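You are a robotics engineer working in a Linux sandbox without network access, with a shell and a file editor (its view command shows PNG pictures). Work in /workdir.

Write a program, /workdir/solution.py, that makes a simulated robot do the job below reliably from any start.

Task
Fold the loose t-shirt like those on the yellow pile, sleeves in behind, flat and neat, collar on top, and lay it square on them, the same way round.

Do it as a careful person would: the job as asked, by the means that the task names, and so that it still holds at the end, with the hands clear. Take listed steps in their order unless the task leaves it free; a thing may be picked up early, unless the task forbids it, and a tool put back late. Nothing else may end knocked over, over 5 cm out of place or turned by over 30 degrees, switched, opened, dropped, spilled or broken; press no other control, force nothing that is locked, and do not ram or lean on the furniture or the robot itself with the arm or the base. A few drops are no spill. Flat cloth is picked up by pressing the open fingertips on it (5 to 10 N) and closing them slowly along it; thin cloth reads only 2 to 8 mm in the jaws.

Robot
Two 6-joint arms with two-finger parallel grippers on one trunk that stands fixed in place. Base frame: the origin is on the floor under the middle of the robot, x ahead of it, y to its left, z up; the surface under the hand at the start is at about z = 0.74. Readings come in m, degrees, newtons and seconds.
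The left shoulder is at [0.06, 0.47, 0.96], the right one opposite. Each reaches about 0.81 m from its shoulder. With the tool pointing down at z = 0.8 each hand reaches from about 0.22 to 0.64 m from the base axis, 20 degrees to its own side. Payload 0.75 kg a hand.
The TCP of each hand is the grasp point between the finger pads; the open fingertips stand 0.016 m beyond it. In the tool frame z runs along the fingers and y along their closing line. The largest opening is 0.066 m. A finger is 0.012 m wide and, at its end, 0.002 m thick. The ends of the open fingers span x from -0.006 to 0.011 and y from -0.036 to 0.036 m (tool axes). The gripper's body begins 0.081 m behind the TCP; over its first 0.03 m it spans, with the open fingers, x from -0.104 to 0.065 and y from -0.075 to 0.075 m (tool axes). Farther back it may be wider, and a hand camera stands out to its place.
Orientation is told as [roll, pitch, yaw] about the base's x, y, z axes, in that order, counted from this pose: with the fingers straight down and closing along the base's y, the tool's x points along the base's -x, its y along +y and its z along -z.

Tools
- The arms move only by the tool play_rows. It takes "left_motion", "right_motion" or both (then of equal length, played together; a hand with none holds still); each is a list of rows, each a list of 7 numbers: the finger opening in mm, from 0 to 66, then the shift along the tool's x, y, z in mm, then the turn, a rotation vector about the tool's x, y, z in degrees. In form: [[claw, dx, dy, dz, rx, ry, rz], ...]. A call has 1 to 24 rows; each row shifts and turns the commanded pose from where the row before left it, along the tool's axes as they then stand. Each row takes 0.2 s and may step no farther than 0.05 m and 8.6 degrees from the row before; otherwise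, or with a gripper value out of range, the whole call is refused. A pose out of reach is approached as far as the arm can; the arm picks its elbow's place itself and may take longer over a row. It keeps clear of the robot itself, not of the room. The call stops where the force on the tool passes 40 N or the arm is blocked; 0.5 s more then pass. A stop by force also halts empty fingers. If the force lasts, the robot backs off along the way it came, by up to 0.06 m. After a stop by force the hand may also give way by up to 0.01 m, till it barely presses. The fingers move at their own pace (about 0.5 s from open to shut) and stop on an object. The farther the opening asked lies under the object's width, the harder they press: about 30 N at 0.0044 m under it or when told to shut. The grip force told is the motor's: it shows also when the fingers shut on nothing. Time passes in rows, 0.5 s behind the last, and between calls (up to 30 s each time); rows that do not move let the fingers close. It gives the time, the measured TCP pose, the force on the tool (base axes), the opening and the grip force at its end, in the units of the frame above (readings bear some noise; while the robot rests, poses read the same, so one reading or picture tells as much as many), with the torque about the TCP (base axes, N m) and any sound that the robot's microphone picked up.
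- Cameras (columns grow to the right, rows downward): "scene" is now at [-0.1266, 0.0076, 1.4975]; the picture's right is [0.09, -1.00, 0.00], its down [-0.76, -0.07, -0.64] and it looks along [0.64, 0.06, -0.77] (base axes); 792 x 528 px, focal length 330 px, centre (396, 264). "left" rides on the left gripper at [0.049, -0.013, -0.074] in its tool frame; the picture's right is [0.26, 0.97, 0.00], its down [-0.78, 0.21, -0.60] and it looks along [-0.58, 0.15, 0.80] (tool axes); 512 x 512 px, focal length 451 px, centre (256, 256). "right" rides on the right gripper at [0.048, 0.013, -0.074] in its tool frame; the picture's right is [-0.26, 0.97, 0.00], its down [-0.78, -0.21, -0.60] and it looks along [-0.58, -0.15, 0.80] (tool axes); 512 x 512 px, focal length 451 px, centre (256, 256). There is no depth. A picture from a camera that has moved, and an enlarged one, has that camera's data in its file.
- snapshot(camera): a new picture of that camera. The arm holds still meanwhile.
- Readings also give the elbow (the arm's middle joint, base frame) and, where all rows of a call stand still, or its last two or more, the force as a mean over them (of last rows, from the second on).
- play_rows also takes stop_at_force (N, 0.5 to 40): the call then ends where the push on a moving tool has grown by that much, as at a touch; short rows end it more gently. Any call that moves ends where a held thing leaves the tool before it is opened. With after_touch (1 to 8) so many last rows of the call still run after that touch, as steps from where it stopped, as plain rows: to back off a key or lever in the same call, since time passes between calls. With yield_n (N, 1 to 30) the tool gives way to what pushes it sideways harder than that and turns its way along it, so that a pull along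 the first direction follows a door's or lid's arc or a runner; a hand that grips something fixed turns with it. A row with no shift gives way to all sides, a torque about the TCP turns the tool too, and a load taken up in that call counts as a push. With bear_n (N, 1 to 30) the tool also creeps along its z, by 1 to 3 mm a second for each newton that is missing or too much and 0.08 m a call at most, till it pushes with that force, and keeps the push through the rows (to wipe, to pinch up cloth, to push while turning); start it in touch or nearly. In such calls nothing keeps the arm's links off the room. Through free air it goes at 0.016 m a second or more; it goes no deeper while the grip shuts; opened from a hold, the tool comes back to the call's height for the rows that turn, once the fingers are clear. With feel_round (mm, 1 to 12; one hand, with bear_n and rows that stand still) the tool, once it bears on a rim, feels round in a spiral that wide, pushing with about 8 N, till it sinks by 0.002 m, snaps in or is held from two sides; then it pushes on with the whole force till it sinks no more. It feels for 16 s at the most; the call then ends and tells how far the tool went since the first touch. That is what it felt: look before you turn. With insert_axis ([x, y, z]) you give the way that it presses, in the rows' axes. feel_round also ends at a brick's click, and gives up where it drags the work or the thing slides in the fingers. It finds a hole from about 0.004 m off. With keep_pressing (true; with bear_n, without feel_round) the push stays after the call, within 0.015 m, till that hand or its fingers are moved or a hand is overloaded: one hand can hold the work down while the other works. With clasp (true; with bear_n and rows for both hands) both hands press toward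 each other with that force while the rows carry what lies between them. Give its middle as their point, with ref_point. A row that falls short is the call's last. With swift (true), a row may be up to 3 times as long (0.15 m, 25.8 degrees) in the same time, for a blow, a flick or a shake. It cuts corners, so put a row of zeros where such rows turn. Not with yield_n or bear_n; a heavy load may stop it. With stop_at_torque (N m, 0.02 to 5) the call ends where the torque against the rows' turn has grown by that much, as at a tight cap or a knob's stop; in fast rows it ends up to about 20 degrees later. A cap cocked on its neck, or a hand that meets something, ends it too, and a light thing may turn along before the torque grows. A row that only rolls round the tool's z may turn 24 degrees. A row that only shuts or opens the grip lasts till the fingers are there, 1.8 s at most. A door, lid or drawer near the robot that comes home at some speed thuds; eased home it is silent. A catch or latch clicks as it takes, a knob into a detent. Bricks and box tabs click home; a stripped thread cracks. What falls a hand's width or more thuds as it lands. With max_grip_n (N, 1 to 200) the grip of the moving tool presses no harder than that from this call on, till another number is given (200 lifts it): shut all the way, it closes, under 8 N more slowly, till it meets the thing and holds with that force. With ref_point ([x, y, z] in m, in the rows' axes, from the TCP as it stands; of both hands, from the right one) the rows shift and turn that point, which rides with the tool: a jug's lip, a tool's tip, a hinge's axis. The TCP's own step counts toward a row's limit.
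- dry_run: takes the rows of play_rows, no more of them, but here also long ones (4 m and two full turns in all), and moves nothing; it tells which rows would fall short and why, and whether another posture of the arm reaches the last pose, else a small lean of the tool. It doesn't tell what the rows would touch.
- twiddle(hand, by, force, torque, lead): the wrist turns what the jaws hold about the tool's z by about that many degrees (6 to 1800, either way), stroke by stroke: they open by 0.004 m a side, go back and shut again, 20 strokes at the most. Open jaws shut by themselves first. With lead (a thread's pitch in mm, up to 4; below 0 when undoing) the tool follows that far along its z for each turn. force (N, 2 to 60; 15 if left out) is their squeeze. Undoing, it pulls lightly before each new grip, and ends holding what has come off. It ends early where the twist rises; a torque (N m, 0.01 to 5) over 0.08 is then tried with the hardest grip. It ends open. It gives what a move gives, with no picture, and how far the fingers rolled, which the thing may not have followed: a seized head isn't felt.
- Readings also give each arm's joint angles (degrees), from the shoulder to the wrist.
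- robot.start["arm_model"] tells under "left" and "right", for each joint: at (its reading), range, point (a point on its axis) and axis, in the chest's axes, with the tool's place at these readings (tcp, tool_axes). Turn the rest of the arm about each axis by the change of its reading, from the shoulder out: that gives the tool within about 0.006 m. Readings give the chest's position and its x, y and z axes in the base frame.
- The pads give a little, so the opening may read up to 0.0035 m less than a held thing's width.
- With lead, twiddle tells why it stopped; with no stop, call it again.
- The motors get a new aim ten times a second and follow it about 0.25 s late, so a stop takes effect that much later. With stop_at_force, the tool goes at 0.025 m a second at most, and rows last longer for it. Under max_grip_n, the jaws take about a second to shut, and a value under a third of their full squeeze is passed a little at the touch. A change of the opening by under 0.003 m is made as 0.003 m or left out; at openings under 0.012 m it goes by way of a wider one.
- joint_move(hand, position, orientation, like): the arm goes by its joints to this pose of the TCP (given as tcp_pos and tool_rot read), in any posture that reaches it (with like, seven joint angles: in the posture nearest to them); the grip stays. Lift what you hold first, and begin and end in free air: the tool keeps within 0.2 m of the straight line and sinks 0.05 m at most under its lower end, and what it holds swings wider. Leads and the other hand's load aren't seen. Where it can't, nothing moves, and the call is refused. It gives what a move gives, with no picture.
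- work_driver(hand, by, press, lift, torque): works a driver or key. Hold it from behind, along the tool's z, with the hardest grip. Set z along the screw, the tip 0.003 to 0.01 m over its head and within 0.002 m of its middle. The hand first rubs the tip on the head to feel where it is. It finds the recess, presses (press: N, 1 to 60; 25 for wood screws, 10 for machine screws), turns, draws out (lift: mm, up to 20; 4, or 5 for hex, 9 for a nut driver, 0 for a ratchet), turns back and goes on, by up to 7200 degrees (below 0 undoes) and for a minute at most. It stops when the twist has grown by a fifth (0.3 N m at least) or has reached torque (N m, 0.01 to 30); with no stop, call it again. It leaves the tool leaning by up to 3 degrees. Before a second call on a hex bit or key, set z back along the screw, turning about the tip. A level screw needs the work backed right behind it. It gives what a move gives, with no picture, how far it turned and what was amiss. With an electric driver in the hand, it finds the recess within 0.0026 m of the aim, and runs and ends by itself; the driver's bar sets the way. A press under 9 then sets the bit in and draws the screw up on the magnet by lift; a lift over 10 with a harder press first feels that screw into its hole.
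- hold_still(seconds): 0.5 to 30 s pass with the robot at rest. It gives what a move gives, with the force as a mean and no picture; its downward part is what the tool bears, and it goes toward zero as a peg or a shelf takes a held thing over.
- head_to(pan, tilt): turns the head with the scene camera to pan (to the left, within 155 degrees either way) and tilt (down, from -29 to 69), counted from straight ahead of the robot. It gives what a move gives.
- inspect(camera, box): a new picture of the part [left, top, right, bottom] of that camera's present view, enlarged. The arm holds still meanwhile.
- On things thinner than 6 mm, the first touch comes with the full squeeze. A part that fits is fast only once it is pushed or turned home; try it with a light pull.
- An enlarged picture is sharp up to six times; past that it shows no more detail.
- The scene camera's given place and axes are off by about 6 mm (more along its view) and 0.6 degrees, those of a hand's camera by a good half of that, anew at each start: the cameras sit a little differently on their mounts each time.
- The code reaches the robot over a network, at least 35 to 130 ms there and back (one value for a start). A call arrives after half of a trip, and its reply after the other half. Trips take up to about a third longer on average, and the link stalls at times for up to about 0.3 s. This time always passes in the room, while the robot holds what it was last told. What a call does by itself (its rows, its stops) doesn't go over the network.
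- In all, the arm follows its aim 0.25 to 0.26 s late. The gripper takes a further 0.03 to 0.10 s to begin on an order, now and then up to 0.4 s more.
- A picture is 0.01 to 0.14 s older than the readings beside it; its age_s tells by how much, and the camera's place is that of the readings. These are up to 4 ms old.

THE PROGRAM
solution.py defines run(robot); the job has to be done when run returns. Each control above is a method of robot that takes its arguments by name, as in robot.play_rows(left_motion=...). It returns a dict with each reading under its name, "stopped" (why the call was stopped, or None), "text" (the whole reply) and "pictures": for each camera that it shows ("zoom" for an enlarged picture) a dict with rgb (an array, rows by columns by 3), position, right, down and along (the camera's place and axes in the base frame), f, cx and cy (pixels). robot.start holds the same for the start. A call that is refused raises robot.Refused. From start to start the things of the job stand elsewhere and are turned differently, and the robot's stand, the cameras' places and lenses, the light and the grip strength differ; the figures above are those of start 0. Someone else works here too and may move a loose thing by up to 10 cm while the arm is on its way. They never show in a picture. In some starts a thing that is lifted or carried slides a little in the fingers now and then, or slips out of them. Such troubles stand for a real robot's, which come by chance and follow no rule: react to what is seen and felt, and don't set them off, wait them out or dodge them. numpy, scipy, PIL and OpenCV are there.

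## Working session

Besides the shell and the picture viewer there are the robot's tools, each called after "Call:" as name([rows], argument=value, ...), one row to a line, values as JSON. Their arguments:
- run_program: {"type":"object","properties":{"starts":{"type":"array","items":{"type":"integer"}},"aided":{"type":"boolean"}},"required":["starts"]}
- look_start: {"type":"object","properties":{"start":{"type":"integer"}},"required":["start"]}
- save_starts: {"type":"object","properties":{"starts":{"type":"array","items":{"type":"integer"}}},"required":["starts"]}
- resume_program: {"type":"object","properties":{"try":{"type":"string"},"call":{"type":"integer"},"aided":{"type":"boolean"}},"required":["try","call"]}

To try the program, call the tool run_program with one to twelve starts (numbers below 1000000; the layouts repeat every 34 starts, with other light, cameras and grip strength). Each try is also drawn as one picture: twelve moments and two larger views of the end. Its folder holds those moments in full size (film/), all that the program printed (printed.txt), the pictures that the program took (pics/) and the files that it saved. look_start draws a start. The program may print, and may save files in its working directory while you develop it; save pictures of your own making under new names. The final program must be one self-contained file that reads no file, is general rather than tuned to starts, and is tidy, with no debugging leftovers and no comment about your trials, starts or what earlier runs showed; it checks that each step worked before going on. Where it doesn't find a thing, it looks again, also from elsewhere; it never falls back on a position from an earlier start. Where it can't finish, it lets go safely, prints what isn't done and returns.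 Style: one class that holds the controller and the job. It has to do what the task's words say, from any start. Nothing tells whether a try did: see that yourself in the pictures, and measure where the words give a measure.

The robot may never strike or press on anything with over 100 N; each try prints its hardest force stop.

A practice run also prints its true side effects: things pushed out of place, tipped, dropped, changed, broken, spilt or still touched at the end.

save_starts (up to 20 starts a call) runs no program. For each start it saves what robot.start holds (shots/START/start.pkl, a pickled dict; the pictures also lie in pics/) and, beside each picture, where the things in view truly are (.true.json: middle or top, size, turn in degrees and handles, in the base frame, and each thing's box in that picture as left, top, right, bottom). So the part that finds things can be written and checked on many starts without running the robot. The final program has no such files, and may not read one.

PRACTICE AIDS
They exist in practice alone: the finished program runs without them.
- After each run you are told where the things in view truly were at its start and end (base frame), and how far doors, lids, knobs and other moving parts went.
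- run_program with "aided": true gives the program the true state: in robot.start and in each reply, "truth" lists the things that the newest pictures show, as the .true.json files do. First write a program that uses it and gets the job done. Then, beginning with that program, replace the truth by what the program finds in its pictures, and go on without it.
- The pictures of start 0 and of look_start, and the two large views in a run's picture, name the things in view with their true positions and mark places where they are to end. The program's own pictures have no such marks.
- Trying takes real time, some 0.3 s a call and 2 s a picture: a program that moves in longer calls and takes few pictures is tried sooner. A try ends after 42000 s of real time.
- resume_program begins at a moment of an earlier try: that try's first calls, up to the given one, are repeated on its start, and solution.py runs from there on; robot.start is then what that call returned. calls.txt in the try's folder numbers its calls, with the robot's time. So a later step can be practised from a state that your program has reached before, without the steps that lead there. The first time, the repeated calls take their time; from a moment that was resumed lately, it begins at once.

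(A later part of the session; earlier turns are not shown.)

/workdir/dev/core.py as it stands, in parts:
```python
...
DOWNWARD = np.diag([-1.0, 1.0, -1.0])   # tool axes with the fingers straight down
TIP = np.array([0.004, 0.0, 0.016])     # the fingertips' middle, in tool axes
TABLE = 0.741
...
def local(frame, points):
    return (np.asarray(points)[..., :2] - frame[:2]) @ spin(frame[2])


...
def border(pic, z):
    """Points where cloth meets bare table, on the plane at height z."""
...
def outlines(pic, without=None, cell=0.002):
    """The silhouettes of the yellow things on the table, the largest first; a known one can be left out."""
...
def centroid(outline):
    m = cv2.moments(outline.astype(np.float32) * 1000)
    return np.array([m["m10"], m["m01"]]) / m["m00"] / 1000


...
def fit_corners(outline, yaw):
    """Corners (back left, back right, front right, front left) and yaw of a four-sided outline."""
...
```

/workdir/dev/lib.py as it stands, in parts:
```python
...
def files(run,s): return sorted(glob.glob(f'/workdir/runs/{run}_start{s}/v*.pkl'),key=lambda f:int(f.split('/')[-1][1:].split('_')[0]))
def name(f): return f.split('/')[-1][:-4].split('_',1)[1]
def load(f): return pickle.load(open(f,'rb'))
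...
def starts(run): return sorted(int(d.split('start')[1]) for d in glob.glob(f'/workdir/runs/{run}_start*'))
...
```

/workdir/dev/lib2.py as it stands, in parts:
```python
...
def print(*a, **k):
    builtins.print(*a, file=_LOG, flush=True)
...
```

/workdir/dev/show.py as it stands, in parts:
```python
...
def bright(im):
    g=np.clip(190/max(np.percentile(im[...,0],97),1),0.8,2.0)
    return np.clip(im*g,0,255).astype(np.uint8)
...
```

View /workdir/view/a.png

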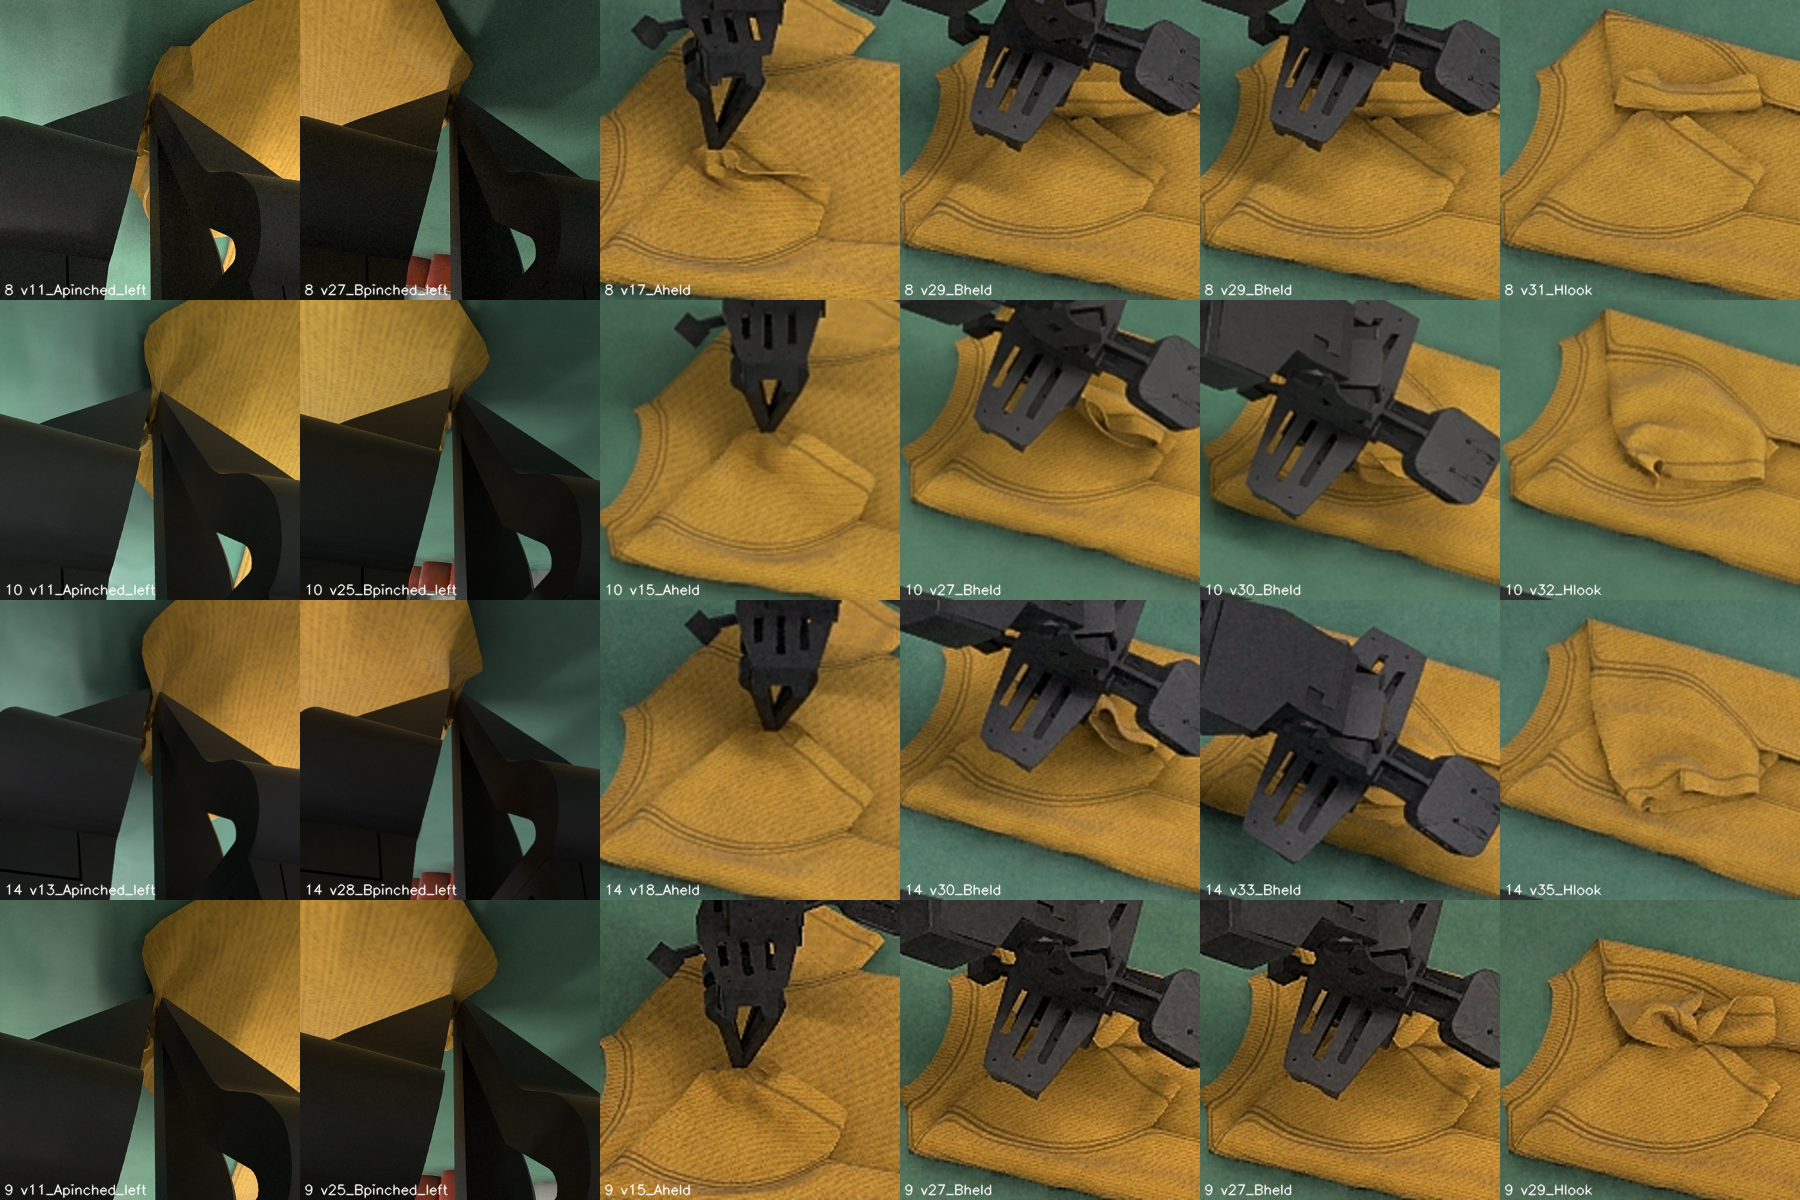

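```bash
cd /workdir/dev; cat > t18.py <<'E'
"""fold place after release against the hand's travel"""
from core import *; from lib import *
from scipy.spatial.transform import Rotation
np.set_printoptions(precision=0,suppress=True,linewidth=250)
run=sys.argv[1]
def tip(d,h):
    r=d['read']; ax=Rotation.from_euler('xyz',r[h+'_tool_rot'],degrees=True).as_matrix()@DOWNWARD
    return np.array(r[h+'_tcp_pos'])+ax@TIP
def loose(d): return [t for t in d['truth'] if 'loose' in t['name']][0]
for s in starts(run):
    F=files(run,s); N=[name(f) for f in F]
    for st,side in (('A',1),('B',-1)):
        held=[i for i,n in enumerate(N) if n==st+'held']
        if not held: continue
        p=load(F[[i for i,n in enumerate(N) if n==st+'pinched_left'][-1]])
        before=load(F[max(i for i,n in enumerate(N) if n==st+'look' and i<held[0])]); after=load(F[held[-1]+1])
        h0,h1=load(F[held[0]]),load(F[held[-1]])
        t0,t1=loose(before),loose(after)
        other=3 if side==1 else 2; me=5-other; oh=0 if side==1 else 1
        body=np.array(t1['neck'])-t0['neck']; bh=np.array(t1['own_corners'][oh])-t0['own_corners'][oh]
        tr=[side*(tip(h,'left')-tip(p,'left'))[0]*1000 for h in (h0,h1)]
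        trr=[side*(tip(h,'right')-tip(p,'right'))[0]*1000 for h in (h0,h1)]
        tipmove=side*(np.array(t1['own_corners'][me])-t0['own_corners'][me])[0]*1000
        hemmove=side*(np.array(t1['own_corners'][1-oh])-t0['own_corners'][1-oh])[0]*1000
        # outline after
        o=outlines(after['pic']); c=np.array(t1['centre'][:2]); o=min(o,key=lambda x:np.linalg.norm(centroid(x)-c)); eye=after['pic']['position']; o=eye[:2]+(o-eye[:2])*(1-0.005/(eye[2]-TABLE))
        txt=''
        if side==-1:
            cs,yaw=fit_corners(o,-90); fr=np.r_[cs.mean(0),yaw]; uv=local(fr,o)*1000
            col=uv[uv[:,0]<uv[:,0].min()+8]; tips=uv[(uv[:,0]<uv[:,0].min()+25)&(np.abs(uv[:,1])<70)]
            txt='w '+' '.join(f"{np.ptp(uv[np.abs(uv[:,0]-u)<3,1]):.0f}" for u in (-190,-140,-70,0,80,170))
        print(s,st,'cuff travel %.0f %.0f'%tuple(tr),'neck %.0f'%(side*body[0]*1000),'rel %.0f'%(tr[1]-side*body[0]*1000),'tip rel %.0f'%(tipmove-side*body[0]*1000),'| hem %.0f %.0f'%tuple(trr),'body %.0f'%(side*bh[0]*1000),'rel %.0f'%(trr[1]-side*bh[0]*1000),'corner rel %.0f'%(hemmove-side*bh[0]*1000),txt)
E
python3 t18.py 011 | sort -k2,2 -s
```

```text
8 A cuff travel 211 231 neck -28 rel 259 tip rel 293 | hem 82 107 body -8 rel 115 corner rel 134 
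9 A cuff travel 202 235 neck -20 rel 255 tip rel 288 | hem 58 83 body -14 rel 97 corner rel 119 
10 A cuff travel 218 249 neck -21 rel 270 tip rel 298 | hem 74 79 body -11 rel 90 corner rel 118 
11 A cuff travel 212 213 neck -33 rel 246 tip rel 299 | hem 76 93 body -6 rel 99 corner rel 119 
12 A cuff travel 215 245 neck -24 rel 269 tip rel 292 | hem 69 97 body -9 rel 106 corner rel 124 
13 A cuff travel 207 220 neck -22 rel 242 tip rel 291 | hem 63 83 body -10 rel 93 corner rel 112 
14 A cuff travel 220 262 neck -17 rel 279 tip rel 309 | hem 60 76 body -10 rel 86 corner rel 109 
15 A cuff travel 218 219 neck -29 rel 248 tip rel 301 | hem 81 97 body -8 rel 105 corner rel 120 
16 A cuff travel 218 254 neck -22 rel 276 tip rel 305 | hem 75 91 body -14 rel 105 corner rel 132 
17 A cuff travel 187 227 neck -7 rel 234 tip rel 257 | hem 88 142 body 2 rel 140 corner rel 159 
18 A cuff travel 224 249 neck -17 rel 266 tip rel 307 | hem 83 110 body -10 rel 120 corner rel 146 
19 A cuff travel 184 223 neck -20 rel 243 tip rel 263 | hem 75 90 body -13 rel 103 corner rel 126 
8 B cuff travel 208 208 neck -18 rel 226 tip rel 201 | hem 89 89 body -13 rel 102 corner rel 125 w 221 215 207 203 199 187
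9 B cuff travel 209 209 neck -25 rel 234 tip rel 228 | hem 96 96 body -12 rel 108 corner rel 131 w 199 199 195 193 191 193
10 B cuff travel 211 256 neck -30 rel 286 tip rel 297 | hem 93 113 body -12 rel 125 corner rel 151 w 189 187 179 178 178 177
11 B cuff travel 213 214 neck -31 rel 245 tip rel 299 | hem 95 115 body -12 rel 127 corner rel 144 w 183 186 184 182 181 182
12 B cuff travel 223 267 neck -24 rel 291 tip rel 303 | hem 93 106 body -18 rel 124 corner rel 144 w 191 189 183 181 179 183
13 B cuff travel 208 208 neck -22 rel 230 tip rel 282 | hem 87 87 body -18 rel 105 corner rel 130 w 201 199 193 189 189 193
14 B cuff travel 223 285 neck -20 rel 305 tip rel 313 | hem 98 126 body -3 rel 129 corner rel 150 w 180 180 176 176 178 184
15 B cuff travel 209 209 neck -20 rel 229 tip rel 260 | hem 90 90 body -12 rel 102 corner rel 103 w 215 211 205 201 203 207
16 B cuff travel 216 277 neck -27 rel 304 tip rel 311 | hem 87 120 body -9 rel 129 corner rel 151 w 181 181 171 165 165 171
17 B cuff travel 214 293 neck -30 rel 323 tip rel 321 | hem 120 186 body 77 rel 109 corner rel 149 w 194 187 172 166 161 160
18 B cuff travel 214 214 neck -19 rel 233 tip rel 260 | hem 90 90 body -12 rel 102 corner rel 117 w 201 199 191 189 187 185
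19 B cuff travel 217 217 neck -25 rel 242 tip rel 268 | hem 91 91 body -12 rel 103 corner rel 112 w 231 229 213 205 199 195
```

```bash
cd /workdir/dev; cat > t19.py <<'E'
from show import *
from core import *; from lib import *
run=sys.argv[1]; ims=[];names=[]
for s in starts(run):
    f=get(run,s,'Bheld')[0]; d=load(f)
    im,dots=top(d['pic'],0.2,0.55,-0.25,0.33); im[:]=bright(im)
    dots(d['outline'],(0,0,255)); dots(border(d['pic'],TABLE+.003),(255,0,0))
    ims.append(np.pad(im,((0,230),(0,0),(0,0)))); names.append(str(s))
H=[np.hstack([i[:350] for i in ims[k:k+3]]) for k in range(0,len(ims),3)]
cv2.imwrite('/workdir/view/a.png',np.vstack(H)[...,::-1])
E
python3 t19.py 011 && echo ok
```

```text
ok
```

View /workdir/view/a.png

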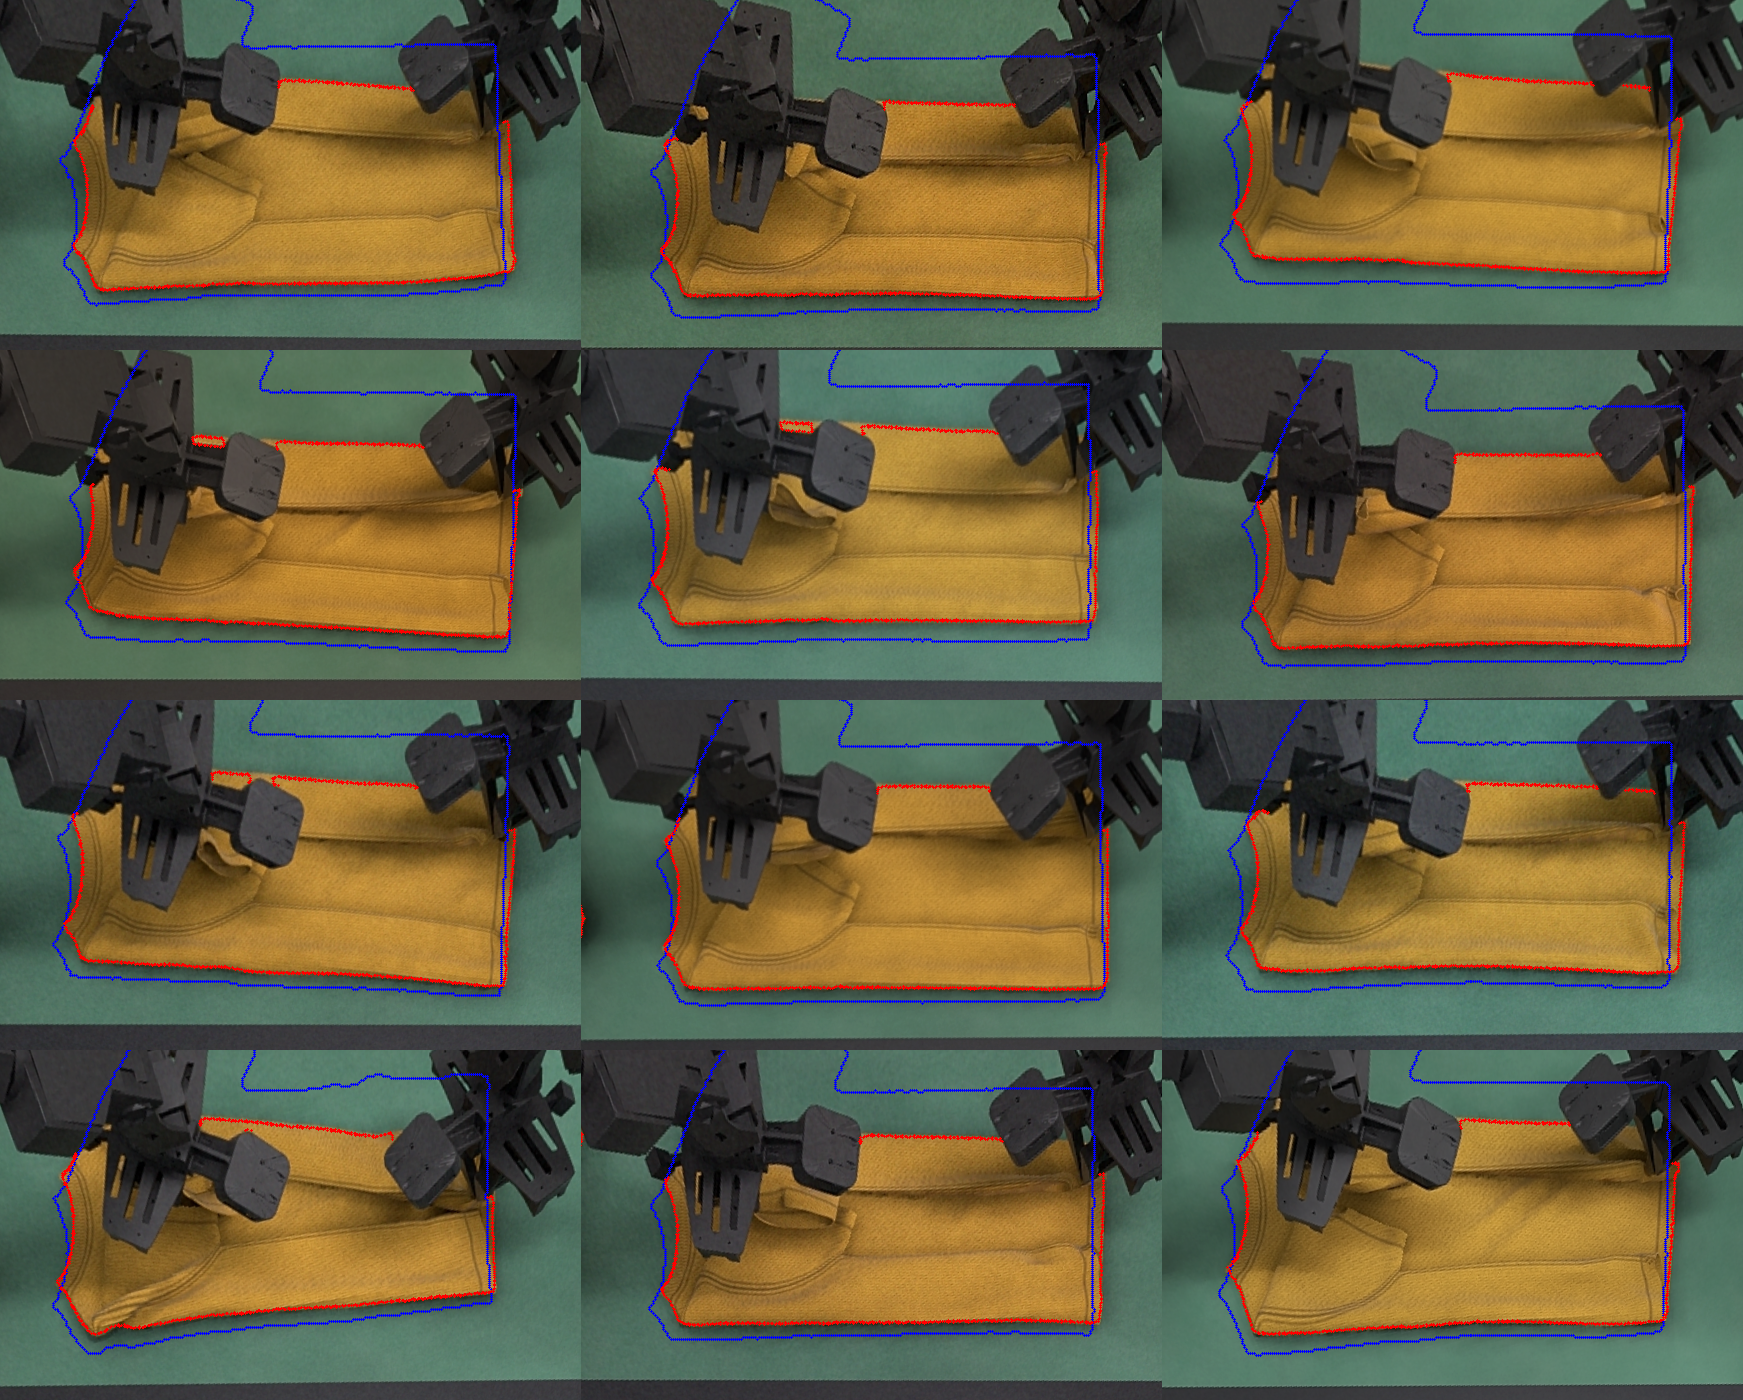

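```bash
cd /workdir/dev; for s in 9 10 11 12 13 14 15 16 17 18 19; do echo $s $(sed -n '/fold_in_half/,/lay_on_pile/p' ../runs/011_start$s/log.txt | grep -E "^bring" | cut -c7-60 | tr '\n' ';') '| B' $(sed -n '/fold_second/,/fold_in_half/p' ../runs/011_start$s/log.txt | grep -E "^bring" | cut -c7-60 | tr '\n' ';'); done; python3 - <<'E'
import pickle
s=pickle.load(open('/workdir/shots/0/start.pkl','rb'))
m=s['arm_model']['left']
print(m if not isinstance(m,dict) else {k:v for k,v in m.items()})
E
cat fake.py; grep -E "stopped|force on" ../runs/011_start17/log.txt ../runs/011_start10/log.txt | grep -v "held thing" | cut -c1-420
```

```text
9 [ -0.133 0.021 -90.738];[-0.013 -0.012 -0.352]; | B [0.184 0.002 4.14 ];[ 0.007 -0.003 0. ];
10 [ -0.135 0.027 -94.134];[ 0.005 -0.008 -3.933]; | B [ 0.181 -0.022 2.25 ];[ 0.002 -0.001 -1.5 ];
11 [ -0.143 0.03 -94.319];[-0.014 -0.007 -3.046]; | B [ 0.184 -0.01 6. ];[ 0.001 -0.001 -1.5 ];
12 [ -0.138 0.034 -90.921];[-0.007 -0.004 -3.383]; | B [ 0.181 -0.014 4.5 ];[0.006 0.003 0. ];
13 [ -0.137 0.015 -90.095];[-0.009 -0.004 -3.712]; | B [ 0.198 -0.012 3. ];[ 0.008 -0.01 0.75 ];
14 [ -0.146 0.036 -94.423];[-0.01 -0.018 -5.166];[-0.011 -0.011 -5.214]; | B [ 0.165 -0.017 1.11 ];[-0. 0.003 -1.14 ];
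15 [ -0.135 0.026 -90.751];[ 0.002 0.006 -0.814]; | B [ 0.184 -0.01 5.25 ];[ 0.006 -0.01 0.75 ];
16 [ -0.132 0.02 -92.174];[ 0.002 -0.014 -5.203];[-0.003 -0.001 -1.684]; | B [ 0.164 -0.013 0. ];[ 0.006 -0.001 0. ];
17 [ -0.163 0.033 -100.621];[0. 0.004 2.306]; | B [ 0.199 -0.024 10.14 ];[ -0.037 -0.018 -12.36 ];[-0. -0.005 -0.75 ];
18 [ -0.134 0.028 -90.542];[ 0.007 -0.001 -2.298]; | B [ 0.175 -0.016 1.5 ];[ 0.006 -0.003 0.36 ];
19 [ -0.114 0.024 -90.907];[ 0.014 -0.014 -4.571]; | B [ 0.192 -0.017 5.64 ];[ 0.01 -0.007 -0.75 ];
{'at': [49.7, 3.93, 0.0, 83.27, -0.03, 93.39, 49.6], 'range': [[-175.0, 175.0], [-104.0, 70.0], [0.0, 0.0], [2.0, 178.0], [-175.0, 175.0], [-105.0, 126.0], [-175.0, 175.0]], 'point': [[0.06, 0.47, -0.048], [0.06, 0.47, 0.0], [0.06, 0.47, 0.0], [0.1117, 0.409, 0.2952], [0.2409, 0.2567, 0.305], [0.3055, 0.1805, 0.3099], [0.3048, 0.1813, 0.2052]], 'axis': [[0.0, 0.0, -1.0], [0.7627, 0.6467, 0.0], [0.0, 0.0, 0.0], [0.7627, 0.6467, 0.0], [-0.646, 0.7618, -0.0489], [0.7627, 0.6468, 0.0005], [0.0062, -0.0081, 0.9999]], 'slides': [False, False, False, False, False, False, False], 'tcp': [0.3043, 0.1821, 0.1102], 'tool_axes': [[-1.0, 0.001, 0.0054], [0.001, 1.0, 0.0081], [-0.0054, 0.0081, -1.0]]}
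"""A kinematic stand-in that checks row limits and catches crashes before a real run."""
import pickle, sys, os, numpy as np
from scipy.spatial.transform import Rotation as Rot
R0=np.diag([-1.,1,-1])
class Fake:
    class Refused(Exception): pass
    def __init__(s,sid):
        s.start=pickle.load(open(f'/workdir/shots/{sid}/start.pkl','rb')); s.st=dict(s.start); s.t=0; s.n=0
        s.p={h:np.array(s.start[h+'_tcp_pos']) for h in('left','right')}
        s.R={h:Rot.from_euler('xyz',s.start[h+'_tool_rot'],degrees=True).as_matrix()@R0 for h in s.p}
    def rep(s,pics={}):
        d=dict(s.st); d['truth']=[{'name':'folded t-shirt','centre':[0.48,0.45,0.792],'yaw':-90}]; d['time']=s.t; d['pictures']=pics; s.n+=1
        for h in s.p:
            d[h+'_tcp_pos']=list(s.p[h]); d[h+'_tool_rot']=list(Rot.from_matrix(s.R[h]@R0).as_euler('xyz',degrees=True))
        return d
    def play_rows(s,left_motion=None,right_motion=None,**k):
        if left_motion and right_motion: assert len(left_motion)==len(right_motion)
        for h,m in(('left',left_motion),('right',right_motion)):
            if not m: continue
            assert 1<=len(m)<=24; n=len(m)
            for r in m:
                lim=3 if k.get('swift') else 1
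                assert 0<=r[0]<=66,r
                assert np.linalg.norm(r[1:4])<=50*lim,(h,r)
                assert np.linalg.norm(r[4:])<=8.6*lim or (np.abs(r[1:6]).max()<1e-6 and abs(r[6])<=24),(h,r)
                s.p[h]=s.p[h]+s.R[h]@np.array(r[1:4])/1000; s.R[h]=s.R[h]@Rot.from_rotvec(np.radians(r[4:])).as_matrix()
                w=s.p[h]-0.2*s.R[h][:,2]-[0.06,0.47 if h=='left' else -0.47,0.96]
                if np.linalg.norm(w)>0.606: sys.stderr.write(f'  reach {h} {s.p[h].round(3)} {np.linalg.norm(w):.3f}\n')
                B=np.array([[x,y,z] for x in(-.104,.065) for y in(-.075,.075) for z in(-.081,-.111)])@s.R[h].T+s.p[h]
                if B[:,1].max()>0.615: sys.stderr.write(f'  wall {h} {s.p[h].round(3)}\n')
                if B[:,2].min()<0.745: sys.stderr.write(f'  table {h} {s.p[h].round(3)} {B[:,2].min():.3f}\n')
            s.st[h+'_finger_gap']=max(m[-1][0],3.5)/1000
        s.t+=0.2*n+0.7
        return s.rep()
    def head_to(s,**k): return s.rep()
    def hold_still(s,seconds): s.t+=seconds; return s.rep()
    def snapshot(s,camera): return s.rep({camera:s.start['pictures'][camera]})
    def inspect(s,camera,box): return s.rep({'zoom':s.start['pictures'][camera]})
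if __name__=='__main__':
    os.makedirs('/tmp/fk',exist_ok=True); os.chdir('/tmp/fk')
    for sid in sys.argv[1:]:
        g={}; exec(compile(open('/workdir/solution.py').read(),'solution','exec'),g)
        f=Fake(int(sid)); g['run'](f); print(sid,'time',round(f.t,1),'calls',f.n)
../runs/011_start17/log.txt:  #104 n=5 l:[0.304 0.068 0.75 ] e=[ 1 -4 13] F=[-3  3  6] g=62.3 r:[ 0.324 -0.081  0.753] e=[ 2  3 17] F=[-3 -6  9] g=58.3 ['stopped in row 5 (right hand): the force on the tool passed its limit at 41 N (the readings are from after the stop); the commanded pose is now the measured one']
../runs/011_start17/log.txt:  #200 n=24 r:[ 0.336 -0.095  0.753] e=[   4 -197 -143] F=[-2 -3  6] g=63.0 ['stopped in row 5 (right hand): the force on the tool passed its limit at 45 N (the readings are from after the stop); the commanded pose is now the measured one']
../runs/011_start10/log.txt:  #137 n=1 l:[0.411 0.444 0.796] e=[ 6 -2 11] F=[-2 -1  7] g=61.5 ['stopped in row 1 (left hand): the force on the tool passed its limit at 40 N (the readings are from after the stop); the commanded pose is now the measured one']
```

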